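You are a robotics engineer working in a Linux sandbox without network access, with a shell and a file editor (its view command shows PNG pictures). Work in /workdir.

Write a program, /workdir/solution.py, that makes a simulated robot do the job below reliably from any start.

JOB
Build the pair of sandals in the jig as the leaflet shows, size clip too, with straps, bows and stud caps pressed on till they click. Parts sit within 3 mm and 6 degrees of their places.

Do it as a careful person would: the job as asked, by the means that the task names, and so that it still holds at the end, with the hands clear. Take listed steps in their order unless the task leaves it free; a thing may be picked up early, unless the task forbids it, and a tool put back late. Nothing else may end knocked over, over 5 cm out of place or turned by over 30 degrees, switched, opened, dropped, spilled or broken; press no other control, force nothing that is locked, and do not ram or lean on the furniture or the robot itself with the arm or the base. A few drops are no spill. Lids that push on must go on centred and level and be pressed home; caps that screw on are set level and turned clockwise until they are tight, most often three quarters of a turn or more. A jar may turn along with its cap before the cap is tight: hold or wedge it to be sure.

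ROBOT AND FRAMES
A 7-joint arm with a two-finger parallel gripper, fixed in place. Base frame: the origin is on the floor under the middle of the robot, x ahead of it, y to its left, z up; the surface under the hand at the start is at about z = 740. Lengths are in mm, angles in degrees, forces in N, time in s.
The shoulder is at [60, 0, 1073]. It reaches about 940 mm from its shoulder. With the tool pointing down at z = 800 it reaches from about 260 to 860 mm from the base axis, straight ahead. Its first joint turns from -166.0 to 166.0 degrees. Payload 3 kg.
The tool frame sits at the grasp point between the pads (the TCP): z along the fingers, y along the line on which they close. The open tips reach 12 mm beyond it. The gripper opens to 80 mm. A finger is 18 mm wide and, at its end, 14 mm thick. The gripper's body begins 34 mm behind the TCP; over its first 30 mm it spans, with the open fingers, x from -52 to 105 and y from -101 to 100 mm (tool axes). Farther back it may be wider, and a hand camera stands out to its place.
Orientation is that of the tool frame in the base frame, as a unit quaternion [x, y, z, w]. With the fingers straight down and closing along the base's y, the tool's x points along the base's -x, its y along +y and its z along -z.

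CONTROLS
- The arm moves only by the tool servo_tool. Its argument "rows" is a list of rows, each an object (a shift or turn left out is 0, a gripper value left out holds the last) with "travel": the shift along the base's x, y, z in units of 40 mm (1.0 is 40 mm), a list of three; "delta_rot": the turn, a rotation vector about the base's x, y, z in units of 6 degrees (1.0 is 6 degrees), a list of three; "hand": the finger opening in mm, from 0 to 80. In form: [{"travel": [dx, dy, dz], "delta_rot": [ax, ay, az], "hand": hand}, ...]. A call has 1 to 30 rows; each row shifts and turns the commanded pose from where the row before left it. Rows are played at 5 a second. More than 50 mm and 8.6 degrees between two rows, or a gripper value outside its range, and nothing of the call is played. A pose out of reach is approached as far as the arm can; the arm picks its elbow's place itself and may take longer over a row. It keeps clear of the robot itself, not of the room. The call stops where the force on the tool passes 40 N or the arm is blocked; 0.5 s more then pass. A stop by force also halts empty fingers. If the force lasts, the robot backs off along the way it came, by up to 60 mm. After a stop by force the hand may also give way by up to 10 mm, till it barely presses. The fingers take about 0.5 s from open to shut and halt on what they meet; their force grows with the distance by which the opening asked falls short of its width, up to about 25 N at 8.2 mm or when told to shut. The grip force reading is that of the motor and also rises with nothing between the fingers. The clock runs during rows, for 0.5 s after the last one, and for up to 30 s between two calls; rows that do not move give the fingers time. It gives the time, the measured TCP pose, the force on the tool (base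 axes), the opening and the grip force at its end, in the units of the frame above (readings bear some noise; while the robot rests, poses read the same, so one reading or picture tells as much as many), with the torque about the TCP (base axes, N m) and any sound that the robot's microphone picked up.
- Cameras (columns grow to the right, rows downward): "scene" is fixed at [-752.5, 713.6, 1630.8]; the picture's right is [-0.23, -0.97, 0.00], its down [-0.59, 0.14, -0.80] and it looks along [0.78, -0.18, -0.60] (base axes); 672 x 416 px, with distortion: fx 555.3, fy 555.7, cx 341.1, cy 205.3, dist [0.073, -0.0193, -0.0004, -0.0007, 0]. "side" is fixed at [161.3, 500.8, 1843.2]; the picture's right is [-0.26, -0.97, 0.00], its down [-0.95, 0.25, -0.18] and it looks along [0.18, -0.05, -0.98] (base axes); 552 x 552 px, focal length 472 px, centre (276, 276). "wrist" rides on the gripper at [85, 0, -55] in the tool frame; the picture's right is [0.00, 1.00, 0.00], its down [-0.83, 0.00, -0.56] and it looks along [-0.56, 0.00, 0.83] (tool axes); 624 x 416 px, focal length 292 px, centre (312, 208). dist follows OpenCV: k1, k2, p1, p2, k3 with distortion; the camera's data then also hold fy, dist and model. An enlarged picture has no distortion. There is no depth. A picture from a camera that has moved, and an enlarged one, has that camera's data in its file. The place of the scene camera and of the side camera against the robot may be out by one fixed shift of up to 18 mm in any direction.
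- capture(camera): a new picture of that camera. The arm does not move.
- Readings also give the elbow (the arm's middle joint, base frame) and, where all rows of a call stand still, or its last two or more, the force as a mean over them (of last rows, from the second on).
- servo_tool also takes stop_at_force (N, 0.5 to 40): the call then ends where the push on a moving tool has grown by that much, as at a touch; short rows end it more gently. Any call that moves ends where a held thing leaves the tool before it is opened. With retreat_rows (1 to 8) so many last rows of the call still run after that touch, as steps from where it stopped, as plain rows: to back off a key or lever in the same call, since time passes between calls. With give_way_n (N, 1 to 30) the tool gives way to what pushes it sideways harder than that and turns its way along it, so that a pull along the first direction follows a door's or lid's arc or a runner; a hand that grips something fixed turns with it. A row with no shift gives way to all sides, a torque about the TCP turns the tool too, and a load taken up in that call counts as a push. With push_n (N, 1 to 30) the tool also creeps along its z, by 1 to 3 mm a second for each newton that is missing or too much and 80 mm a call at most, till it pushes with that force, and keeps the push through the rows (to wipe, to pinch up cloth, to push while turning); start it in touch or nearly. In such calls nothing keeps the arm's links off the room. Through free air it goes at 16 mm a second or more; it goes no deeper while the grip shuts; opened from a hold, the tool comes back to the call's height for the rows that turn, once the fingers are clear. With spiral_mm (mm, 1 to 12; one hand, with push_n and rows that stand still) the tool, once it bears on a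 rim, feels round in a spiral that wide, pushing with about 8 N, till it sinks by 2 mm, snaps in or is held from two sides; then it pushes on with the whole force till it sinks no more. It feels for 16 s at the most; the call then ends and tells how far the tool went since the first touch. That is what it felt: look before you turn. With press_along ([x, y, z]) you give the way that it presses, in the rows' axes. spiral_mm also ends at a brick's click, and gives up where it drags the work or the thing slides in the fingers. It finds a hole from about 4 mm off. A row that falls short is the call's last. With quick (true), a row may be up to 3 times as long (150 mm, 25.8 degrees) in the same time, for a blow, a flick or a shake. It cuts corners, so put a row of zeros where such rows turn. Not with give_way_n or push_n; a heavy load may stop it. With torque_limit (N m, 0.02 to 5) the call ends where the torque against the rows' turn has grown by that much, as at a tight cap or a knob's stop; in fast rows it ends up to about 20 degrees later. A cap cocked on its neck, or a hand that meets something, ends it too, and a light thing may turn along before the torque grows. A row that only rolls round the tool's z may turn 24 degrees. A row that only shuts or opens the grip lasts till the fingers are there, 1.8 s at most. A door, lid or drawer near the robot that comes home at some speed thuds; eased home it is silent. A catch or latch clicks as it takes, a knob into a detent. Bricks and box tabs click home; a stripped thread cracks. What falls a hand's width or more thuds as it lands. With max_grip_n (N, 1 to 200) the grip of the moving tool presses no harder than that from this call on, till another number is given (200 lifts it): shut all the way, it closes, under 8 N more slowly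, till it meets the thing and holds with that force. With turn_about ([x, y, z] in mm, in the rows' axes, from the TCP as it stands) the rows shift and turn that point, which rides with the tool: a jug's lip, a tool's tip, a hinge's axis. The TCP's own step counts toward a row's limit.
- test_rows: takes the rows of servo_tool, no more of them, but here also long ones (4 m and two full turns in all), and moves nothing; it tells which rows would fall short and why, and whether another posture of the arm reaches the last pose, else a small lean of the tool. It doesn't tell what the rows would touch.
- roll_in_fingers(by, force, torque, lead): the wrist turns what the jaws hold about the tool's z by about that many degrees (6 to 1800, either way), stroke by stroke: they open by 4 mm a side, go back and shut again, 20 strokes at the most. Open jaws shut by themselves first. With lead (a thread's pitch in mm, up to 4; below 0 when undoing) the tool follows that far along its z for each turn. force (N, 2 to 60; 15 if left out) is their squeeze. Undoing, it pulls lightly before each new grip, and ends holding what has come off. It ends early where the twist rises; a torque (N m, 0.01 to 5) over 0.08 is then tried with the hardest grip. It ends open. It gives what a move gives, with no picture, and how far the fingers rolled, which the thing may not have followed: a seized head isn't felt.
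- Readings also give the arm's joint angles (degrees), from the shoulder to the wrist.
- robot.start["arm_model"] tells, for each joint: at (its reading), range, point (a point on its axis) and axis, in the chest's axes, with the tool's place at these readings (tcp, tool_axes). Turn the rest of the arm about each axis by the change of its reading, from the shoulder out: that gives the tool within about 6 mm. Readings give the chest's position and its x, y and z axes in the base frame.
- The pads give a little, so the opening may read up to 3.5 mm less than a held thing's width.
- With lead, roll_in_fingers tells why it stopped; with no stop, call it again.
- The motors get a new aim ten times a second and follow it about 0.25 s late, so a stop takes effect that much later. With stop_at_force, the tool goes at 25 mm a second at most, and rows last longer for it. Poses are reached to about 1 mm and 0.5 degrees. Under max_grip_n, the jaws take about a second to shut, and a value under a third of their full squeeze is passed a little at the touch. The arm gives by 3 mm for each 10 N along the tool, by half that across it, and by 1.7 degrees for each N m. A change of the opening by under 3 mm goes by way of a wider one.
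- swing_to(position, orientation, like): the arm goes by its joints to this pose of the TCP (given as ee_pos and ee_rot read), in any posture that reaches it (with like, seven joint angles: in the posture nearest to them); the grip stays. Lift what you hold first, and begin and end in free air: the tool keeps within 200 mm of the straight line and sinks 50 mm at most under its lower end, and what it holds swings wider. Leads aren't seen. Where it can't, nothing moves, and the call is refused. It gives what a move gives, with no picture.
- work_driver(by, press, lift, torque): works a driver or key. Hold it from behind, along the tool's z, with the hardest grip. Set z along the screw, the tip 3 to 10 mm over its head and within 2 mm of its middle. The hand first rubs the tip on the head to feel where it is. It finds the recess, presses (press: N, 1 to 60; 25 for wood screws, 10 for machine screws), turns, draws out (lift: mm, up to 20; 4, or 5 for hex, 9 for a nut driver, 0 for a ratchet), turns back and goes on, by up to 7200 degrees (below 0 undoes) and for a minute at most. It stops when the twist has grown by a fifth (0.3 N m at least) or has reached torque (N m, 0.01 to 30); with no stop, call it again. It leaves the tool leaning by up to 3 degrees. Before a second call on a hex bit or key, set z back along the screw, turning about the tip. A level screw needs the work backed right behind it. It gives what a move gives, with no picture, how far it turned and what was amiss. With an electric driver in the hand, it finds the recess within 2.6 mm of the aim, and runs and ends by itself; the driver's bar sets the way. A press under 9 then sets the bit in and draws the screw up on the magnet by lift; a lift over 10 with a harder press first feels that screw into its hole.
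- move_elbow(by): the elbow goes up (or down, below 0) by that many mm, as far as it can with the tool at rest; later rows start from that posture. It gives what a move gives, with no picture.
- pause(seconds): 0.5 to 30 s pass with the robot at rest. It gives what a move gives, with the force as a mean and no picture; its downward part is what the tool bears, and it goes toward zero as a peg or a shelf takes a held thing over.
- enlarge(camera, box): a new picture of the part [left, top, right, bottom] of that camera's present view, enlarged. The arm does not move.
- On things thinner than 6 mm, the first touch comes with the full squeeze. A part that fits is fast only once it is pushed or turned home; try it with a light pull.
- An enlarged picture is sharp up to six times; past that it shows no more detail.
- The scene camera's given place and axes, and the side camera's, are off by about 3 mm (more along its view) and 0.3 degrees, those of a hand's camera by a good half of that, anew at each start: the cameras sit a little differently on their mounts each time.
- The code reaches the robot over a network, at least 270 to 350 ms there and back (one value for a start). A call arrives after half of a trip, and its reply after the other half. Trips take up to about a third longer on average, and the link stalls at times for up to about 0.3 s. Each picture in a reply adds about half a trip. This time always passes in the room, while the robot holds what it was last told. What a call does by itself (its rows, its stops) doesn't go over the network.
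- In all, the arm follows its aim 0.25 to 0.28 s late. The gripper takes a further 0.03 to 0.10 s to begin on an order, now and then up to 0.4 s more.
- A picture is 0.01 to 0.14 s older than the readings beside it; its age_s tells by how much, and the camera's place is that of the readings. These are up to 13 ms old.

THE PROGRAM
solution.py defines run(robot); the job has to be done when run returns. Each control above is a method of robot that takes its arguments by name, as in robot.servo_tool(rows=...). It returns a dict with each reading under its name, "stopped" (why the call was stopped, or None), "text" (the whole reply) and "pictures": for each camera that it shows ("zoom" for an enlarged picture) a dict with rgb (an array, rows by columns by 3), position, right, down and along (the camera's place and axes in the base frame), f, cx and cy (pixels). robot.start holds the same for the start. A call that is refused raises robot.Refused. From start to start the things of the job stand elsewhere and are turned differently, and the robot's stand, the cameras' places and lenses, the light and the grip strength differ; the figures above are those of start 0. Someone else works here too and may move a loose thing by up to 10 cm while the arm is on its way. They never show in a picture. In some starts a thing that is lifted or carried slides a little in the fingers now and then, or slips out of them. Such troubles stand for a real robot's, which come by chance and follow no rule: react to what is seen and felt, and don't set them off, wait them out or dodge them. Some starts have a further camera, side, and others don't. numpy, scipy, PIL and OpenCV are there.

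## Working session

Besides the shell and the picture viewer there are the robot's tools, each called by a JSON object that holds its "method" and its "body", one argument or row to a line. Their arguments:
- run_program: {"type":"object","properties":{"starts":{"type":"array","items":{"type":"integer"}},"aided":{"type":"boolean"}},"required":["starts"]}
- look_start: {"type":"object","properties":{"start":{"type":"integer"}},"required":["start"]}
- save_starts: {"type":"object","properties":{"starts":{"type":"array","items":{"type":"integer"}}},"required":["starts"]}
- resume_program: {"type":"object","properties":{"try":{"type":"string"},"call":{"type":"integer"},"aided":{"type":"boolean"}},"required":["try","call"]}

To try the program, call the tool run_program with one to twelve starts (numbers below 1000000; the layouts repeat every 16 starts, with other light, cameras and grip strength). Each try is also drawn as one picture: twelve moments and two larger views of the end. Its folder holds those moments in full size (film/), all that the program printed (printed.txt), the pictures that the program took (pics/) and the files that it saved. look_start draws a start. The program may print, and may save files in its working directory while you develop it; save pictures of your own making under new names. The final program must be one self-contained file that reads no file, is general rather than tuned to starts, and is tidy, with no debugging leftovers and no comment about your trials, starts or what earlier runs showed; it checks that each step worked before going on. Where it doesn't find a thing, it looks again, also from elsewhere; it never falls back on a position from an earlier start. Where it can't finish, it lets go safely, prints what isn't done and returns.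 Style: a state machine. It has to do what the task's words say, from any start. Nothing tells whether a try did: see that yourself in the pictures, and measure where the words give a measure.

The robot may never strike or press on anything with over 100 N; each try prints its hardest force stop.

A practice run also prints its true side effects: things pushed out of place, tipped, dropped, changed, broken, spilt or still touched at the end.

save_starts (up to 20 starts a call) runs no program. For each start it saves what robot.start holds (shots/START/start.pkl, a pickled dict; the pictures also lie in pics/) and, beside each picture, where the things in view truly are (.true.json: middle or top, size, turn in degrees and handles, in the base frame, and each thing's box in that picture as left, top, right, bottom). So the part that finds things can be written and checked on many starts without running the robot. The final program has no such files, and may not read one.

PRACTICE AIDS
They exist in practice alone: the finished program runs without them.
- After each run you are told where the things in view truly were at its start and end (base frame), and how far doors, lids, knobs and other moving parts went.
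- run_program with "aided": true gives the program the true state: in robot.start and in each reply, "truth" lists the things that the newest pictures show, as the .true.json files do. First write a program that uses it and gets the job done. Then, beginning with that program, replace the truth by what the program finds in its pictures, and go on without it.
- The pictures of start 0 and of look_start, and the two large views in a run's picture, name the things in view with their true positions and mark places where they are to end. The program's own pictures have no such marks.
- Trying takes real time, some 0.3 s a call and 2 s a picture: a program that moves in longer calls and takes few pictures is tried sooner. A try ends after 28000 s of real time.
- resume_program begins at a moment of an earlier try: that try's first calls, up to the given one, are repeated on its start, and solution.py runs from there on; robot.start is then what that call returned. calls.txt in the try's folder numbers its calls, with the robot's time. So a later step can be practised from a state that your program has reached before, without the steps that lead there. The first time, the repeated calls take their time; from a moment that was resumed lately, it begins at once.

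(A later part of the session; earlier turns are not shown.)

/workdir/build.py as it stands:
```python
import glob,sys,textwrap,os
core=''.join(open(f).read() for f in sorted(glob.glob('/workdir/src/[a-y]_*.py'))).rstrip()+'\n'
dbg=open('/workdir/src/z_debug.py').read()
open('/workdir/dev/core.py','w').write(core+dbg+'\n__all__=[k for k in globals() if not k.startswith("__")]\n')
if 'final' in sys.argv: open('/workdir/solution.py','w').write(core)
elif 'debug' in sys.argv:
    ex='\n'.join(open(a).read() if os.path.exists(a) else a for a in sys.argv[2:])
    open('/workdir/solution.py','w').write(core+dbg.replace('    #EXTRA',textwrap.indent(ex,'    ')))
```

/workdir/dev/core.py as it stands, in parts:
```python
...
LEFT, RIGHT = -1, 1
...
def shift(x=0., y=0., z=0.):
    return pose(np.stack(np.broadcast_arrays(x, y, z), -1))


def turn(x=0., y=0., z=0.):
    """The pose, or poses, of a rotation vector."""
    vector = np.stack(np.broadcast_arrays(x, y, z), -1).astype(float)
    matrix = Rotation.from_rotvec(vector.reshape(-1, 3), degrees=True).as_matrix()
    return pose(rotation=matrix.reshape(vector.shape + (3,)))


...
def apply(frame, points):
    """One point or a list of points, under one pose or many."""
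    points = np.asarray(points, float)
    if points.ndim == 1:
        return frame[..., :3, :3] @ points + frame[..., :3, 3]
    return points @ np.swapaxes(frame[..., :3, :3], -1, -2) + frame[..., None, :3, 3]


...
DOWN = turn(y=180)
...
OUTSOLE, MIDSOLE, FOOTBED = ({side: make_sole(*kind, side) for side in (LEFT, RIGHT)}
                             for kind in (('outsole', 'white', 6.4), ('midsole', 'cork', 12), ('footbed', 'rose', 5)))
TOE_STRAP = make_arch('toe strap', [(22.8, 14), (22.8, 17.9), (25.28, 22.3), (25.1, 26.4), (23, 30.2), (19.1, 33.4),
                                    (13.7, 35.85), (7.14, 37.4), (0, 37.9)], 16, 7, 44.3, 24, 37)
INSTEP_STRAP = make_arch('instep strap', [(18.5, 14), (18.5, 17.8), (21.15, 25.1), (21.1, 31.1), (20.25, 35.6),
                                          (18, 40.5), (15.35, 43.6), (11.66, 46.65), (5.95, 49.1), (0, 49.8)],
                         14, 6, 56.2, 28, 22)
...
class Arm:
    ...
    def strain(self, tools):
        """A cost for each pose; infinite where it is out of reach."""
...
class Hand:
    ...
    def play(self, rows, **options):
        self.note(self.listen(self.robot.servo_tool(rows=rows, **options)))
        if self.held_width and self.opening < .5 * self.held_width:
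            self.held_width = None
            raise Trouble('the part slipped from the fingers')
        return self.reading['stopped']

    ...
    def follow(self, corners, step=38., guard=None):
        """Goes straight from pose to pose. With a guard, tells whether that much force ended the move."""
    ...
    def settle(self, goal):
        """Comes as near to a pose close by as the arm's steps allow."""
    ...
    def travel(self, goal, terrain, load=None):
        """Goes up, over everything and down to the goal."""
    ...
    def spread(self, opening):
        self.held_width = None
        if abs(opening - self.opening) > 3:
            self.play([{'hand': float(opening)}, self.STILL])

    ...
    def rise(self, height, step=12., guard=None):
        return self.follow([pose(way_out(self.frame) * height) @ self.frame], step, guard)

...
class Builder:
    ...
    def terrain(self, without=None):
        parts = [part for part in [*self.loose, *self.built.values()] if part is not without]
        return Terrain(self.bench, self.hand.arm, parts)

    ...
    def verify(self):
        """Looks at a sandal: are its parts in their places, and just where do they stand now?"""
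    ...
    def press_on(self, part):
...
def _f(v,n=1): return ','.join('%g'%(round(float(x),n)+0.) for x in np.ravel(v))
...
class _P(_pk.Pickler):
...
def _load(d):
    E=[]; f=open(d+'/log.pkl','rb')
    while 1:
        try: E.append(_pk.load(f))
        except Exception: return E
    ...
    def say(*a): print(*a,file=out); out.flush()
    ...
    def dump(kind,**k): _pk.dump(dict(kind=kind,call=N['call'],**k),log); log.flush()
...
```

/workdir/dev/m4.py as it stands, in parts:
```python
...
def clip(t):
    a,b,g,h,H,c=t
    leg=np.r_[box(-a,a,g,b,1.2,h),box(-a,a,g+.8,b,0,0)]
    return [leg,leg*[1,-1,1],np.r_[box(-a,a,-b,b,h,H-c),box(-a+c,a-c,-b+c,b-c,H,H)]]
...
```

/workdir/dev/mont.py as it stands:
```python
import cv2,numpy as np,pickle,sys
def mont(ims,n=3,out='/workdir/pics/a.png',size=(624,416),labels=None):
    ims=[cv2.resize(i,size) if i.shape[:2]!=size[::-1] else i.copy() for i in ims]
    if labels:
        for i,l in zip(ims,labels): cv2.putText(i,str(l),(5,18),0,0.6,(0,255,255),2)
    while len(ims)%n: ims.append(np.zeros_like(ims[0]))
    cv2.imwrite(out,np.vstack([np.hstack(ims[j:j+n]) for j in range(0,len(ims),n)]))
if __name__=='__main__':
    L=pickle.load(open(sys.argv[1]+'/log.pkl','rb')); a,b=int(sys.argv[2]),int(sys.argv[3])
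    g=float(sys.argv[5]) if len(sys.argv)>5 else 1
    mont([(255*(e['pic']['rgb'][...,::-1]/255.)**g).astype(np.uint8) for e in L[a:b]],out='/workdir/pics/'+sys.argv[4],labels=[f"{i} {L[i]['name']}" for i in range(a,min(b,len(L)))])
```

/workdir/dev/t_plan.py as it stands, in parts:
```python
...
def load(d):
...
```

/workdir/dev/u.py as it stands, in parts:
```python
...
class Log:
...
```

```bash
cd /workdir; cat runs/024_start46/out.txt; cat > dev/mv2.py <<'E'
from u import *
E=_load('/workdir/runs/'+sys.argv[1]); J=inv(Log(sys.argv[2]).jig)
for e in E:
    if e['kind']=='move':
        r=e['read']; k=e['rows']; tot=np.sum([x.get('travel',[0,0,0]) for x in k['rows']],0)*40
        if r.get('heard') or r['stopped'] or norm(r['wrist_force'])>2.5: print('c%d'%e['call'],len(k['rows']),_f(J[:3,:3]@tot),{a:b for a,b in k.items() if a not in('rows','press_along')},'->',_f(apply(J,r['ee_pos'])),'F',_f(J[:3,:3]@r['wrist_force']),'w',r['grip_width'],r.get('heard') or '',str(r['stopped'] or '')[:60])
E
cd dev; python3 mv2.py 024_start46 023_start46
```

```text
    c564 {'heard': 'pop'} F -0.1,0.5,0.1 w 21.5
    c566 {'heard': 'pop'} F -0.3,-0.2,1.4 w 21.8
  press_on inst -2.2,-0.2,48.5 12-10
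    c575 {'heard': 'pop'} F 0.2,0.1,4 w 36.8
  press_on toe  -1.9,-1.4,34.6 13-11
  press_on inst -1.5,0.7,50.5 14-11
  press_on toe  1.8,-1.2,35.2 15-11
    c598 {'heard': 'pop, pop'} F -0.2,0,-0.4 w 21.7
    c600 {'heard': 'pop'} F -0.3,0.1,-0.4 w 21.7
  press_on inst 0.2,-1.7,48.9 16-14
  press_on toe  -0.6,-0.1,33.6 17-14
    c618 {'heard': 'pop'} F 0.4,-0.8,0.4 w 21.8
    c621 {'heard': 'pop'} F 0.3,-0.3,0.2 w 21.7
  press_on inst 2.2,0.3,48.7 18-16
  press_on toe  1.3,-1.9,38 19-16
owed 1
end 113s calls 627
c564 21 0,0,-20 {'stop_at_force': 2.4} -> 47.6,-1.3,83.6 F -0.4,0.3,0.1 w 21.5 pop stopped in row 15: the force on the tool changed by as much 
c565 6 0,0,0 {'push_n': 6} -> 47.2,-1.1,83.2 F 0.4,-2.4,5.4 w 21.9 snap 
c566 2 0.1,-0.4,2.2 {} -> 47.2,-0.9,83.7 F -0.1,-0.4,1.4 w 21.8 pop 
c573 21 0,0,-20 {'stop_at_force': 2.4} -> 47.2,35.3,70.6 F -0.8,0.1,0.1 w 36.8  stopped in row 16: the force on the tool changed by as much 
c574 6 0,0,0 {'push_n': 6} -> 46.8,35.4,70.1 F 1.5,-2,6 w 36.9 snap 
c575 2 0.2,-0.3,2.4 {} -> 46.9,34,70.1 F 0.1,0.2,4 w 36.8 pop 
c583 21 0,0,-20 {'stop_at_force': 2.4} -> 46.8,-0.2,84.1 F -0.3,-0.4,0.3 w 21.7  stopped in row 15: the force on the tool changed by as much 
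c584 6 0,0,0 {'push_n': 6} -> 46.3,-0.1,83.6 F 1.6,-2.6,7.8 w 21.9 snap 
c591 21 0,0,-20 {'stop_at_force': 2.4} -> 49.2,35.3,71.4 F 0.2,0.6,0.8 w 36.8 snap stopped in row 16: the force on the tool changed by as much 
c598 21 0,0,-20 {'stop_at_force': 2.4} -> 48.1,-2.2,84 F -0.1,-0.1,-0.4 w 21.7 pop, pop stopped in row 15: the force on the tool changed by as much 
c599 6 0,0,0 {'push_n': 6} -> 47.5,-1.9,83.3 F 1.5,-1.6,7.5 w 21.7 snap 
c600 2 0.2,-0.2,3 {} -> 48.2,-2.5,84.6 F -0.3,-0.1,-0.4 w 21.7 pop 
c608 21 0,0,-20 {'stop_at_force': 2.4} -> 48.4,35.3,70.6 F -0.6,-0.5,-0.5 w 36.8  stopped in row 17: the force on the tool changed by as much 
c609 6 0,0,0 {'push_n': 6} -> 48,36.4,70.2 F -0.4,0.1,5 w 36.8 snap 
c610 2 -0.1,0,2 {} -> 48,36.2,70.3 F -1.8,0.4,3.3 w 36.8  
c618 21 0,0,-20 {'stop_at_force': 2.4} -> 49.9,-1.1,84.7 F 0.8,-0.3,0.4 w 21.8 pop stopped in row 15: the force on the tool changed by as much 
c619 6 0,0,0 {'push_n': 6} -> 49.6,-0.7,83.9 F -0.1,-0.1,6.1 w 22.0 snap 
c620 2 0,0,2.4 {} -> 49.6,-0.6,84 F 1.3,-0.9,3.1 w 21.7  
c621 4 0,0,30 {} -> 50.3,-0.8,113.2 F 0.4,0,0.2 w 21.7 pop 
c626 21 0,0,-20 {'stop_at_force': 2.4} -> 48,34.5,70.6 F -0.2,-0.4,0 w 36.6 snap stopped in row 16: the force on the tool changed by as much 
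```

```bash
cd /workdir && cat > dev/x4.py <<'E'
RESUME=('023_start46',560)
def EXPERIMENT(b,robot):
    hand=b.hand; inst,toe,foot=b.built[INSTEP_STRAP,RIGHT],b.built[TOE_STRAP,RIGHT],b.built[FOOTBED[RIGHT],RIGHT]
    b.unheard=0
    def test(name):
        say('== after',name)
        b.unchecked=[RIGHT]; b.verify()
        for k in range(3):
            b.press_on(inst)
            if b.clicks_owed>0: b.press_on(toe)
        say('owed',b.clicks_owed)
    def over(frame):
        tools = frame @ turn(z=np.array([-90, 90])) @ DOWN
        return tools[hand.arm.strain(tools).argmin()]
    def poke(y,drag=0):
        tool=over(foot.frame@shift(0,y,5+12.3+5)); hand.spread(12); hand.travel(shift(z=50)@tool,b.terrain()); hand.follow([tool],5,guard=5); hand.settle(tool)
        hand.follow([shift(z=-10)@hand.frame],1,guard=2.4)
        rows=[hand.STILL]*3+[{'travel':(b.bench.jig[:3,0]*np.sign(drag)/40).tolist()}]*abs(drag)+[hand.STILL]*2
        hand.play(rows,push_n=8 if not drag else 4,press_along=[0,0,-1]); say('poke',y,_f(apply(b.bench.to_jig,hand.frame[:3,3])),hand.reading['wrist_force'])
        hand.rise(70)
    poke(-45,-2); test('drag')
    poke(-57.5); poke(59); test('ends')
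E
python3 build.py debug dev/x4.py
```

```text
(no output)
```

{"method": "resume_program", "body": {
  "try": "023_start46",
  "call": 560
}}

```text
start 46: the program ran to its end; ended at 1142 s after 77 calls; force stops 0; side effects: none; picture: runs/025_start46/film.png
truly, at the start (base frame, mm): rubber outsole middle [265.0, 323.0, 772.0], turned -45.0 degrees; cork midsole middle [-29.0, 683.0, 766.0], turned -44.0 degrees; pink footbed middle [392.0, 196.0, 762.0], turned -45.0 degrees; rubber outsole middle [36.0, 621.0, 772.0], turned -44.0 degrees; cork midsole middle [328.0, 260.0, 766.0], turned -45.0 degrees; pink footbed middle [-95.0, 745.0, 762.0], turned -44.0 degrees; size clip middle [354.0, 571.0, 747.0], turned -54.0 degrees; heel strap middle [251.0, 642.0, 755.0], turned -40.0 degrees; instep strap middle [130.0, 810.0, 774.0], turned -27.0 degrees; toe strap middle [64.0, 479.0, 762.0], turned -26.0 degrees; pink bow middle [-26.0, 538.0, 745.0], turned 55.0 degrees; gold stud cap middle [361.0, 661.0, 746.0], turned 111.0 degrees; heel strap middle [585.0, 444.0, 748.0], turned -14.0 degrees; instep strap middle [433.0, 411.0, 774.0], turned -46.0 degrees; toe strap middle [516.0, 275.0, 762.0], turned -123.0 degrees; pink bow middle [391.0, 521.0, 745.0], turned -36.0 degrees
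truly, at the end (base frame, mm): rubber outsole middle [193.0, 571.0, 764.0], turned -45.0 degrees; cork midsole middle [193.0, 572.0, 765.0], turned -45.0 degrees; pink footbed middle [193.0, 572.0, 773.0], turned -45.0 degrees; rubber outsole middle [260.0, 503.0, 764.0], turned -45.0 degrees; cork midsole middle [260.0, 503.0, 765.0], turned -45.0 degrees; pink footbed middle [260.0, 503.0, 773.0], turned -45.0 degrees; size clip middle [354.0, 571.0, 747.0], turned -54.0 degrees; heel strap middle [-148.0, 623.0, 748.0], turned 20.0 degrees; instep strap middle [191.0, 570.0, 790.0], turned 135.0 degrees; toe strap middle [217.0, 597.0, 784.0], turned -45.0 degrees; pink bow middle [-26.0, 538.0, 745.0], turned 55.0 degrees; gold stud cap middle [361.0, 661.0, 746.0], turned 111.0 degrees; heel strap middle [585.0, 444.0, 748.0], turned -14.0 degrees; instep strap middle [258.0, 502.0, 790.0], turned 135.0 degrees; toe strap middle [285.0, 528.0, 784.0], turned -45.0 degrees; pink bow middle [391.0, 521.0, 745.0], turned -36.0 degrees
```

```bash
cd /workdir; cat runs/025_start46/out.txt | cut -c1-150
```

```text
poke -45 46.4,-43.3,48.4 [0.2, -1.3, 3.2]
== after drag
[c567 v1] VERIFY
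  seen footR 0.83 0.5,-0.4,-0.1/0,0,-0.2 | inst 0.65 -0.8,0.4,0.2/0,0.3,0.3
  press_on inst 2.4,0.8,49.7 12-8
  press_on inst -0.1,-0.2,47.2 12-8
  press_on inst -1.6,-1.4,48.7 12-8
owed 0
poke -57.5 47.5,-55.2,48.3 [-0.5, -1.8, 7.3]
poke 59 47.6,61.1,48.3 [0.9, -2.7, 8.4]
== after ends
[c608 v3] VERIFY
  seen footR 0.82 0.2,-0.3,-0.1/0,0,-0.2 | inst 0.65 -0.2,0.2,0.4/-0.1,0.2,0.2
  press_on inst -0.3,-1.7,49.2 12-8
  press_on inst -2.5,-0.5,47.5 12-8
  press_on inst 0.1,1.3,49.3 12-8
owed 0
end 156s calls 637
```

```bash
cd /workdir && sed -i "s/    poke(-45,-2); test('drag')/    poke(59); test('toe end'); poke(-45); test('heel end')/; s/    poke(-57.5); poke(59); test('ends')/    poke(59,-2); test('toe drag'); poke(-45,-2); test('heel drag')/" dev/x4.py && python3 build.py debug dev/x4.py
```

```text
(no output)
```

{"method": "resume_program", "body": {
  "try": "023_start46",
  "call": 560
}}

```text
start 46: the program ran to its end; ended at 1354 s after 188 calls; force stops 0; side effects: none; picture: runs/026_start46/film.png
truly, at the start (base frame, mm): rubber outsole middle [265.0, 323.0, 772.0], turned -45.0 degrees; cork midsole middle [-29.0, 683.0, 766.0], turned -44.0 degrees; pink footbed middle [392.0, 196.0, 762.0], turned -45.0 degrees; rubber outsole middle [36.0, 621.0, 772.0], turned -44.0 degrees; cork midsole middle [328.0, 260.0, 766.0], turned -45.0 degrees; pink footbed middle [-95.0, 745.0, 762.0], turned -44.0 degrees; size clip middle [354.0, 571.0, 747.0], turned -54.0 degrees; heel strap middle [251.0, 642.0, 755.0], turned -40.0 degrees; instep strap middle [130.0, 810.0, 774.0], turned -27.0 degrees; toe strap middle [64.0, 479.0, 762.0], turned -26.0 degrees; pink bow middle [-26.0, 538.0, 745.0], turned 55.0 degrees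; gold stud cap middle [361.0, 661.0, 746.0], turned 111.0 degrees; heel strap middle [585.0, 444.0, 748.0], turned -14.0 degrees; instep strap middle [433.0, 411.0, 774.0], turned -46.0 degrees; toe strap middle [516.0, 275.0, 762.0], turned -123.0 degrees; pink bow middle [391.0, 521.0, 745.0], turned -36.0 degrees
truly, at the end (base frame, mm): rubber outsole middle [193.0, 571.0, 764.0], turned -45.0 degrees; cork midsole middle [193.0, 572.0, 765.0], turned -45.0 degrees; pink footbed middle [193.0, 572.0, 773.0], turned -45.0 degrees; rubber outsole middle [261.0, 503.0, 764.0], turned -45.0 degrees; cork midsole middle [261.0, 504.0, 765.0], turned -45.0 degrees; pink footbed middle [261.0, 504.0, 773.0], turned -45.0 degrees; size clip middle [354.0, 571.0, 747.0], turned -54.0 degrees; heel strap middle [-148.0, 623.0, 748.0], turned 20.0 degrees; instep strap middle [191.0, 570.0, 790.0], turned 135.0 degrees; toe strap middle [217.0, 597.0, 784.0], turned -45.0 degrees; pink bow middle [-26.0, 538.0, 745.0], turned 55.0 degrees; gold stud cap middle [361.0, 661.0, 746.0], turned 111.0 degrees; heel strap middle [585.0, 444.0, 748.0], turned -14.0 degrees; instep strap middle [259.0, 502.0, 790.0], turned 135.0 degrees; toe strap middle [285.0, 528.0, 784.0], turned -45.0 degrees; pink bow middle [391.0, 521.0, 745.0], turned -36.0 degrees
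```

```bash
cd /workdir; cat runs/026_start46/out.txt | cut -c1-150 | grep -v "heard\|VERIFY"
```

```text
poke 59 48.3,60.7,48.2 [-1.3, -3.0, 8.0]
== after toe end
  seen footR 0.83 1.2,-0.4,-0.1/0,0,-0.1 | inst 0.65 -0.7,0.3,0.3/-0.1,0,0.3
  press_on inst 0.8,-0.1,49 13-10
  press_on toe  0.1,0,34.1 14-12
  press_on inst -1.4,1.4,48.3 15-12
  press_on toe  0.2,-0.2,34.3 16-14
  press_on inst 0.5,-0.1,48.2 17-14
  press_on toe  -0.3,-1.2,34.6 18-14
owed 0
poke -45 50.1,-42.1,48.4 [-0.7, -2.6, 7.2]
== after heel end
  seen footR 0.82 1.3,-0.1,0/0,0,-0.1 | inst 0.64 -0.6,0.2,0.4/-0.2,0,0.1
  press_on inst -0.6,0.7,48.6 19-17
  press_on toe  -0.2,0.6,33 20-17
  press_on inst 0.1,-0.9,49.2 21-17
  press_on inst 0.4,-2.4,48.9 22-20
  press_on toe  -0.4,1.5,35.3 23-21
owed 2
poke 59 48.4,62.3,48.3 [1.0, -1.9, 4.0]
== after toe drag
  seen footR 0.83 0.8,0.5,0.1/0,0,0 | inst 0.65 -0.6,0.3,0.4/0,-0.2,0.1
  press_on inst 0.6,0.4,49.7 24-21
  press_on toe  0.7,0.5,38.1 25-21
  press_on inst -0.4,-1.7,48.6 25-21
  press_on inst -0.4,-0.6,49.2 25-21
owed 0
poke -45 48.1,-41.6,48.4 [0.9, -0.6, 2.4]
== after heel drag
  seen footR 0.82 0.4,0.5,0.3/0,0,0 | inst 0.58 -0.1,0.2,0.3/0.6,-0.2,-0.5
  press_on inst 1.6,0.4,47.9 25-21
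  press_on inst 0.7,0.5,47.9 25-21
  press_on inst 0.1,0.5,48.3 25-21
owed 0
end 362s calls 748
```

```bash
cd /workdir && for r in 023_start38 020_start31 021_start31 017_start16 017_start19 017_start30 015_start15; do echo "== $r"; grep -v "\] \(PICK\|CARRY\|INSERT\|VERIFY\)$" runs/$r/out.txt | grep "pop\|seen\|press [TF]" | grep -m2 -B2 -A2 pop | cut -c1-130; done; cat runs/02[03]_*/out.txt | grep "seen foot" | awk '{split($4,a,/[,\/]/); s=($2=="footL")?-1:1; printf "%.1f %.1f %.1f\n", s*a[1],a[2],s*a[6]}' > /tmp/o.txt; python3 -c "
import numpy as np; a=np.loadtxt('/tmp/o.txt'); print(len(a)); print(np.percentile(a,[0,5,25,50,75,95,100],axis=0).T)"
```

```text
== 023_start38
  press True 0-0 aim -0.2,0.4,9.2/0,0.3,0.1 end 0.2,0.4,0/0,0.3,0.1
  seen footR 0.87 0.3,0.8,0/0,0,0.4
    c294 {'heard': 'pop'} F -1.2,0.4,1 w 51.6
  press True 1-1 aim -0.4,0.2,18.5/-0.1,-0.1,-0.2 end -0.4,-0.9,1/-0.1,-0.1,-0.2
  seen footL 0.86 0.1,0.5,-0.4/0,0,-0.4 | toe  0.64 0.3,0.1,1.1/-0.5,0.2,-1
== 020_start31
  press True 8-0 aim -0.1,0.5,7.6/0,0.1,-0.1 end -0.4,0.2,0.5/-0.1,0.2,-0.2
  seen footR 0.82 -0.8,-1.4,0.1/0,0,-0.1 | bow 0.72 0,-0.5,0.4/0.1,0.4,0.2
    c602 spiral [-1.5, -0.5, -4.1] snap, pop F 1.6,-2.8,4.4 w 12.7
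  press True 9-1 aim 0.1,-0.8,8.2/-0.2,0,0 end 1.3,0.3,0/-0.1,0.2,0.3
  seen footL 0.78 -0.9,-0.5,0/0.1,-0.1,-0.3 | stud 0.86 -0.3,-0.2,0.4/-0.8,0.5,-1
== 021_start31
  seen footL 0.76 -0.9,-0.2,-0.2/0.1,0,-0.2 | stud 0.82 -0.2,-0.3,0.2/0.2,-0.3,0.5
  seen footR 0.75 -0.7,-1.3,-0.2/0,0.1,-0.2 | bow 0.78 -0.1,-0.1,0.2/0.9,0.3,0.3
    c664 {'heard': 'snap, pop'} F 0.1,-0.4,0.3 w 13.0
  press True 11-2 aim -0.1,-0.2,8.1/0.1,0.1,-0.1 end -0.1,-0.3,0.7/0,0.1,-0.1
  seen footR 0.79 -0.5,-1.2,0/0.1,-0.1,0 | stud 0.85 0.2,-0.2,0.3/-0.9,-0.2,-0.9
== 017_start16
  press True snap aim 0,-0.7,17.3/-0.1,0.1,0 end 0.5,0.3,1.8/-0.4,-0.5,0.2
  seen footR 0.81 -1.1,0.9,1.3/0.4,0.6,0.1 | toe  0.45 0.3,0.5,0.8/-0.2,-0.2,-3.7
    c354 {'heard': 'pop'} F -0.2,-2.2,-0.2 w 45.1
  press True snap aim -0.3,-0.1,18.6/0.1,0.2,0 end -0.1,0.5,0.2/-0.2,-0.1,0
  seen footL 0.82 -1,1,-0.5/0,0.1,-0.2 | inst 0.64 -0.1,-0.2,0.2/-0.6,0.3,-0.5
--
  press True snap aim -0.3,-1.4,8.3/-0.2,-0.2,-0.2 end 0.5,-0.8,-0.5/-0.2,-0.2,-0.2
  seen footL 0.65 -1,-0.7,-0.8/-0.3,0.1,-0.5 | stud 0.82 -0.1,-0.4,0/0.9,0.1,-0.6
    c606 {'heard': 'snap, pop'} F -0.1,0,0.6 w 13.1
  press False pop aim -1,-0.6,8.2/0.1,-0.1,0.3 end -0.3,-1,0.3/-0.2,0.1,0.2
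  press False  aim -1,0,8.1/-0.2,0,-0.3 end -0.1,-0.3,0.2/-0.5,0,-0.1
== 017_start19
  press True snap aim 0.1,0.3,8.4/-0.1,0.2,-0.3 end 0.2,0.1,0.5/-0.1,0.2,-0.3
  seen footR 0.76 0.2,-1.3,0/0.1,0,0 | bow 0.73 -0.2,-0.4,0.1/0.3,0.5,-0.1
    c640 {'heard': 'snap, pop'} F 0.4,-0.3,1.2 w 13.1
  press False pop aim 0.2,-0.1,8.1/-0.2,0,0.1 end 0.8,-2.3,0.6/0.2,-0.1,0.1
  press False  aim 0.7,1.1,7.1/0.2,0,0.1 end 0.5,0.4,0.4/-0.2,0,0
  press False  aim -0.1,-1.5,8.5/-0.3,0,0 end -0.1,-1.4,0.3/-0.5,0,0.1
== 017_start30
  seen footL 0.71 -0.3,-1.8,0.3/0.3,0.1,0.7 | bow 0.75 -0.3,0,0/0.5,0,-0.8
!! The bow is not where it was seen.
    c549 {'heard': 'snap, pop'} F 0,-0.2,2.3 w 31.2
  press False pop aim -0.3,0.2,8.7/-0.1,0.1,0.2 end 0.7,-0.8,0.5/-0.1,0.3,0.2
  press False  aim -0.1,0.5,8.8/-0.1,-0.3,0 end -0.3,0,0.8/0,-0.2,0
  press False  aim 0.7,-1.8,8.6/-0.1,-0.2,0 end 0.6,-1.9,1.1/-0.2,0,0.1
== 015_start15
  press True snap aim 0.6,-0.1,17.3/-0.2,-0.3,-0.1 end 0.5,-0.7,1.3/-0.3,-0.2,-0.2
  seen footL 0.79 0.3,-1,-0.3/-0.2,-0.1,0 | inst 0.58 -0.3,-0.2,2.1/-0.1,0.5,-0.9
    c595 {'heard': 'pop, snap'} F 0.3,0.9,1.3 w 44.4
  press True pop, snap aim 0.9,-0.3,18.5/0,-0.1,0.3 end 1.2,-0.4,-0.5/0.4,0.2,0.5
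  seen footR 0.76 -1.5,-0.8,-1.3/-0.4,-0.6,-0.5 | inst 0.58 -0.7,0.2,-0.5/-1.1,0.8,-0.5
  press True snap aim 0.4,0.1,18.2/0,0,-0.2 end 0.7,0.1,0.6/-0.2,0.2,-0.1
229
[[-1.6  -1.3  -0.7   0.1   0.7   1.3   1.7 ]
 [-1.7  -1.4  -1.   -0.2   0.5   1.1   1.5 ]
 [-1.4  -0.7  -0.3   0.    0.4   0.86  1.2 ]]
```

```bash
cd /workdir/dev && cat > t_dr.py <<'E'
from u import *
D=[]
for d in sorted(glob.glob('/workdir/runs/02[03]_*')):
    L=Log(d.split('/')[-1]); M=[e for e in L.E if e['kind']=='move']
    for a,b,c in zip(M,M[1:],M[2:]):
        tot=lambda e:np.sum([x.get('travel',[0,0,0]) for x in e['rows']['rows']],0)*40
        rot=lambda e:np.sum([x.get('delta_rot',[0,0,0]) for x in e['rows']['rows']],0)*6
        if 'push_n' in c['rows'] or norm(c['read']['wrist_force'])>2 or norm(b['read']['wrist_force'])>2 or 'hand' in c['rows']['rows'][0]: continue
        D.append(dict(run=d[-11:],call=c['call'],cmd=tot(c),rot=rot(c),prev=tot(b),p0=np.array(b['read']['ee_pos']),p1=np.array(c['read']['ee_pos']),pp=np.array(a['read']['ee_pos']),stop=bool(c['read']['stopped']),n=len(c['rows']['rows']),q0=np.array(b['read']['joint angles']),q1=np.array(c['read']['joint angles']),qp=np.array(a['read']['joint angles']),guard=c['rows'].get('stop_at_force')))
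pickle.dump(D,open('/tmp/D.pkl','wb'))
E
python3 t_dr.py; cat > t_dr2.py <<'E'
import pickle,numpy as np
np.set_printoptions(suppress=True,precision=2,linewidth=170)
D=pickle.load(open('/tmp/D.pkl','rb'))
def st(name,S):
    e=np.array([d['p1']-d['p0']-d['cmd'] for d in S]); print(name,len(S),'mean',e.mean(0),'sd',e.std(0))
    fr=np.array([np.round(d['p0'])-d['p0'] for d in S]); pe=np.array([d['p0']-d['pp']-d['prev'] for d in S]); pd=np.array([np.clip(d['prev'],-1,1) for d in S]); cm=np.array([np.clip(d['cmd'],-1,1) for d in S])
    for k in (0,1):
        X=np.c_[fr[:,k],pe[:,k],pd[:,k],cm[:,k],np.ones(len(S))]; w=np.linalg.lstsq(X,e[:,k],rcond=None)[0]; print('   coef frac,preverr,prevdir,dir,1',w,'res',(e[:,k]-X@w).std().round(2))
z=[d for d in D if not d['cmd'][:2].any()]
st('down guard 1mm',[d for d in z if d['guard'] in(2.4,3) and d['cmd'][2]<0 and np.abs(d['prev']).max()<5])
st('up',[d for d in z if d['cmd'][2]>10])
st('small',[d for d in D if np.abs(d['cmd']).max()<4 and not d['stop'] and np.abs(d['prev']).max()<12])
E
python3 t_dr2.py
```

```text
down guard 1mm 154 mean [0.16 0.11 6.66] sd [0.56 0.54 5.28]
   coef frac,preverr,prevdir,dir,1 [ 0.35 -0.4   0.13  0.    0.14] res 0.52
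   coef frac,preverr,prevdir,dir,1 [-0.07 -0.33  0.12  0.    0.11] res 0.52
up 628 mean [-0.03 -0.04 -0.42] sd [0.66 0.66 3.38]
   coef frac,preverr,prevdir,dir,1 [ 0.1   0.08  0.14  0.   -0.03] res 0.65
   coef frac,preverr,prevdir,dir,1 [ 0.04  0.04  0.03  0.   -0.03] res 0.65
small 668 mean [-0.02  0.05  0.01] sd [0.5  0.51 0.49]
   coef frac,preverr,prevdir,dir,1 [-0.04 -0.27  0.16  0.02 -0.01] res 0.46
   coef frac,preverr,prevdir,dir,1 [-0.04 -0.19  0.1   0.09  0.05] res 0.48
```

```bash
cd /workdir && grep -l "slipped" runs/*/out.txt; for f in $(grep -l "slipped" runs/*/out.txt); do echo == $f; grep -B3 -A1 "slipped" $f | cut -c1-200; done; ls runs | wc -l; cat src/c_plan.py | sed -n 1,215p
```

```text
runs/015_start15/out.txt
runs/017_start23/out.txt
runs/020_start29/out.txt
== runs/015_start15/out.txt
[c187 v58] LAY_DOWN
  v58 in hand False 0.04/0.12 moved 0,0,0/0,0,0 w 49.5 TRUTH d=-0.2,0.5,-29.1 yaw -44.0 tilt 1
    c189 {'stopped in row 1': 'the held thing left the tool; the commanded pose is now the measured one'} F -0.2,-0.4,0.9 w 0.1
!! lay_down: it slipped from the fingers
[c189 v59] RECOVER
--
  grip cost 5 spin 90 pad 4,9 lean 0 strain 0  1s
[c291 v89] CARRY
    c294 {'stopped in row 6': 'the held thing left the tool; the commanded pose is now the measured one'} F -0.5,0.3,-0.2 w 0.0
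!! carry: it slipped from the fingers
[c294 v90] RECOVER
== runs/017_start23/out.txt
[c823 v223] LAY_DOWN
  v223 in hand 0.71/0.75 moved 0,0,0/0,0,-0.2 w 10.1 TRUTH d=0.3,0.1,0.6 yaw 145.0 tilt 93
    c827 {'heard': 'thud', 'stopped in row 12': 'the held thing left the tool; the commanded pose is now the measured one'} F -3.4,0.5,-0.7 w 0.0
!! lay_down: it slipped from the fingers
[c827 v224] RECOVER
== runs/020_start29/out.txt
  grip cost 6 spin 90 pad -1,11 lean 5 strain 0  1s
[c134 v41] CARRY
    c137 {'stopped in row 10': 'the held thing left the tool; the commanded pose is now the measured one'} F -0.5,-1,0.5 w 0.1
!! carry: the part slipped from the fingers
[c137 v42] RECOVER
64

# ---------------------------------------------------------------- the bench

@dataclass(eq=False)
class Part:
    shape: Shape
    frame: np.ndarray
    sure: bool = False
    clicked: bool = False
    hemmed_in: bool = False
    failures: int = 0

    @property
    def middle(self):
        return self.shape.middle(self.frame)

    @property
    def solids(self):
        return self.shape.placed(self.frame)


def solids_of(parts):
    return [solid for part in parts for solid in part.solids]


def widen(image, cells):
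    return cv2.dilate(image, cv2.getStructuringElement(cv2.MORPH_ELLIPSE, (2 * cells + 1,) * 2))


class Bench:
    """A plan of the table round the jig: where it is bare, and how high its fixtures stand."""

    CELL = 2.
    CORNER = np.array([-700., -400.])
    CELLS = (475, 700)
    WORK_HALF = 530.
    RACK_TOP, PEG_TOP, UNKNOWN_TOP = 20., 45., 110.
    PEG = (-84., -34., 0.)
    LEAFLET_HALF, LEAFLET_DEPTH, LEAFLET_TOP, LEAFLET_SLOPE = 211., 260., 275., 2.2

    def __init__(self, jig):
        self.jig, self.table = jig, jig[2, 3]
        self.to_jig = inv(jig)
        row, column = np.indices(self.CELLS, np.float32)
        self.x, self.y = column * self.CELL + self.CORNER[0], row * self.CELL + self.CORNER[1]
        self.fixed = np.where(self.y > 170, self.LEAFLET_TOP, self.UNKNOWN_TOP).astype(np.float32)
        self.bare, self.top, self.usable = np.zeros((3,) + self.CELLS, np.uint8)
        self.leaflet, self.screens, self.pegs = None, [], []

    def cells(self, points):
        return (apply(self.to_jig, points)[..., :2] - self.CORNER) / self.CELL

    def may_hold(self, points):
        return sample(self.usable, self.cells(points), False) > 0

    def backdrop(self, view):
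        """The mask of where a picture has the table behind it."""
        coarse = np.dstack(np.meshgrid(*(np.arange(1.5, size, 4) for size in view.size)))
        mask = sample(self.top, self.cells(view.on_level(coarse, self.table)), False)
        return cv2.resize(cv2.erode(mask, np.ones((3, 3), np.uint8)), view.size, interpolation=cv2.INTER_NEAREST)

    def bears(self, part):
        """Whether a part could rest so: on the table, or over something that stands on it."""
        cells = self.cells(apply(part.frame, part.shape.probes[0][1]))
        afloat = part.shape.bottom(part.frame) > self.table + 10 and sample(self.bare, cells, False).mean() > .8
        return self.may_hold(part.middle) and not afloat

    def stamp(self, heights, solids):
        for solid in solids:
            corners = self.cells(solid)
            low = np.maximum(corners.min(0).astype(int) - 1, 0)
            patch = heights[low[1]:max(int(corners[:, 1].max()) + 2, 0), low[0]:max(int(corners[:, 0].max()) + 2, 0)]
            if patch.size:
                top = np.zeros_like(patch)
                cv2.fillConvexPoly(top, cv2.convexHull(np.round((corners - low) * 16).astype(np.int32)),
                                   float(apply(self.to_jig, solid)[:, 2].max()), shift=4)
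                np.maximum(patch, top, out=patch)
        return heights

    def footprint(self, solids, cells=0):
        return widen(self.stamp(np.zeros(self.CELLS, np.float32), solids), cells) > 0

    def shown(self, views, colour, z=0., where=...):
        """How many pictures show the colour at each cell, at a height, and how many show the cell at all."""
        x, y = self.x[where], self.y[where]
        places = apply(self.jig, np.stack([x, y, np.full_like(x, z)], -1))
        shown, seen = np.zeros((2,) + x.shape, np.float32)
        for view in views:
            pixels = view.project(places)
            clear = sample(view.layer('open'), pixels, False)
            shown += clear * (sample(view.layer(colour), pixels, False) > .5)
            seen += clear
        return shown, seen

    def chart_table(self, views):
        """Finds the table's extent and the leaflet on it."""
        shown, seen = self.shown(views, 'table')
        self.bare = cv2.morphologyEx((shown > 0).astype(np.uint8), cv2.MORPH_OPEN, np.ones((3, 3), np.uint8))
        broad = cv2.morphologyEx((shown > .6 * seen).astype(np.uint8), cv2.MORPH_OPEN, np.ones((11, 11), np.uint8))
        self.top = top = np.zeros_like(self.bare)
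        if broad.any():
            cv2.fillConvexPoly(top, cv2.convexHull(cv2.findNonZero(broad)), 1)
        paper = (self.shown(views, 'white', 4)[0] - shown) / np.maximum(seen, 1) * widen(top, 4)
        self.chart_leaflet(paper)
        self.usable = widen(top, 2) & (True if self.leaflet is None else self.leaflet == 0)

    def chart_leaflet(self, paper):
        """Finds the leaflet, which stands like a tent, by the long edge along which paper meets the table."""
        def local(x, y, angle):
            c, s = np.cos(np.radians(angle)), np.sin(np.radians(angle))
            return c * x + s * y, c * y - s * x

        x, y = np.meshgrid(np.arange(-130, 131) * self.CELL, np.arange(-60, 61) * self.CELL)
        best = (.45, None, None)
        for angle in np.arange(-24, 24.1, 1.5):
            along, behind = local(x, y, angle)
            sheet = (abs(along) < self.LEAFLET_HALF) & (behind > 0)
            pattern = (abs(along) < self.LEAFLET_HALF + 30) * (abs(behind) < 14) * np.where(sheet, 1., -1.)
            score = cv2.filter2D(paper, -1, pattern / abs(pattern).sum(), borderType=cv2.BORDER_CONSTANT)
            score *= (self.y > JIG_HALF) & (self.y < 330)
            if score.max() > best[0]:
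                best = (score.max(), score.argmax(), angle)
        _, cell, angle = best
        if cell is None:
            return
        x, y = self.x.flat[cell], self.y.flat[cell]
        along, behind = local(self.x - x, self.y - y, angle)
        inside = (abs(along) < self.LEAFLET_HALF + 2) & (behind < self.LEAFLET_DEPTH)
        self.leaflet = (inside * np.clip((behind + 4) * self.LEAFLET_SLOPE, 0, self.LEAFLET_TOP)).astype(np.float32)
        gable = [(0, 0), (self.LEAFLET_DEPTH / 2, self.LEAFLET_TOP), (self.LEAFLET_DEPTH, 0)]
        tent = prism(gable, -self.LEAFLET_HALF, self.LEAFLET_HALF, axis=0)
        self.screens = [apply(self.jig @ shift(x, y) @ turn(z=angle), tent)]

    def chart_fixtures(self, views, parts):
        """Gives a height to all that is neither bare table nor a part."""
        for part in parts:
            lift = part.frame[2, 3] - self.table
            if part.shape is INSTEP_STRAP and part.frame[2, 2] > .95 and lift < 12:
                self.pegs.append(apply(INSTEP_STRAP.twin_nearest(part.frame, self.jig), self.PEG))
        soles = [part for part in parts if part.shape.side]
        racked = [part for part in soles if part.frame[2, 3] > self.table + 16 and not self.on_jig(part)]
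        shown, seen = self.shown(views, 'cork', 12)
        wood = cv2.morphologyEx((shown > .7 * seen).astype(np.uint8), cv2.MORPH_CLOSE, np.ones((13, 13), np.uint8))
        wood = cv2.morphologyEx(wood, cv2.MORPH_OPEN, np.ones((3, 3), np.uint8)) > 0
        wood &= ~self.footprint(solids_of(soles), 3)
        wood |= self.footprint(solids_of(racked), 3)
        wood &= ~self.footprint(JIG.placed(self.jig), 2)
        heights = self.stamp(wood * np.float32(self.RACK_TOP), JIG.placed(self.jig))
        self.stamp(heights, [prism(circle(8, *peg[:2]), self.table + self.PEG_TOP) for peg in self.pegs])
        if self.leaflet is not None:
            heights = np.maximum(heights, self.leaflet)
        unknown = (self.usable > 0) & (self.bare == 0) & (widen(heights, 4) == 0) & ~self.footprint(solids_of(parts), 4)
        unknown &= cv2.erode(self.usable, np.ones((9, 9), np.uint8)) > 0
        unknown = cv2.morphologyEx(unknown.astype(np.uint8), cv2.MORPH_OPEN, np.ones((3, 3), np.uint8)) > 0
        for z in np.arange(5, (self.LEAFLET_TOP if self.leaflet is None else self.UNKNOWN_TOP) + 10, 10):
            heights[unknown] = z
            unknown[unknown] = self.shown(views, 'table', z, unknown)[0] == 0
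        self.fixed = heights

    def near_jig(self, part):
        return abs(apply(self.to_jig, part.middle)[:2]).max() < JIG_HALF + 75

    def on_jig(self, part):
        return (abs(apply(self.to_jig @ part.frame, part.shape.corners)[:, :2]).max(1) < JIG_HALF - 4).any()


BODY_SKIN = skin(HAND_SOLIDS, 13)
FOREARM_SKIN = skin(FOREARM_SOLIDS, 20)
HAND_CORNERS = np.vstack(HAND_SOLIDS)
FINGER_SKIN = skin(finger_solids(0)[:2], 4.5)


class Terrain:
    """The heights of the fixtures and of some parts, and how the hand stands to them."""

    BODY_GAP = 4.

    def __init__(self, bench, arm, parts):
        self.bench, self.arm = bench, arm
        self.exact = bench.stamp(bench.fixed.copy(), solids_of(parts))
        self.tight, self.roomy, self.wide = (widen(self.exact, cells) for cells in (1, 4, 10))

    def depth(self, heights, frames, points):
        """How deep the deepest of the points lies under the surface, for each frame."""
        depths = [np.zeros(0)]
        for first in range(0, len(frames), 200):
            local = apply(self.bench.to_jig @ frames[first:first + 200], points)
            cells = (local[..., :2] - Bench.CORNER) / Bench.CELL
            depths.append((sample(heights, cells, False) - local[..., 2]).max(1))
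        return np.concatenate(depths)

    @staticmethod
    def fingers(*openings):
        return np.vstack(mirrored([FINGER_SKIN + (0, opening / 2, 0) for opening in openings], (1, -1, 1)))

    def forearm_depth(self, tools):
        return self.depth(self.wide, self.arm.posture(tools).wrist, FOREARM_SKIN)

    def lift_to_grip(self, tools, hold):
        """How far each tool pose must rise for the fingers to work freely, and for them to have room to spare."""
        fingers = self.fingers(hold.width + 7, hold.opening + 1)
        body = np.maximum(self.depth(self.roomy, tools, BODY_SKIN), self.forearm_depth(tools)) + self.BODY_GAP
        return (np.maximum(self.depth(self.tight, tools, fingers) + hold.gap, body),
                np.maximum(self.depth(self.roomy, tools, fingers) + hold.gap, body + 6))

    def lift_to_pass(self, tools, load=None):
        """How far each tool pose must rise to pass well over everything."""
        points = [BODY_SKIN, self.fingers(10, 45, 80)] + ([] if load is None else [load])
        depth = self.depth(np.maximum(self.wide, 38), tools, np.vstack(points))
        return np.maximum(depth, self.forearm_depth(tools)) + 18

    def hides(self, point, eyes):
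        """Whether something stands between a point and each eye."""
        rays = point + unit(eyes - point)[:, None] * np.arange(8, 160, 4.)[:, None]
        return (sample(self.exact, self.bench.cells(rays), False) > rays[..., 2] - self.bench.table).any(1)
```

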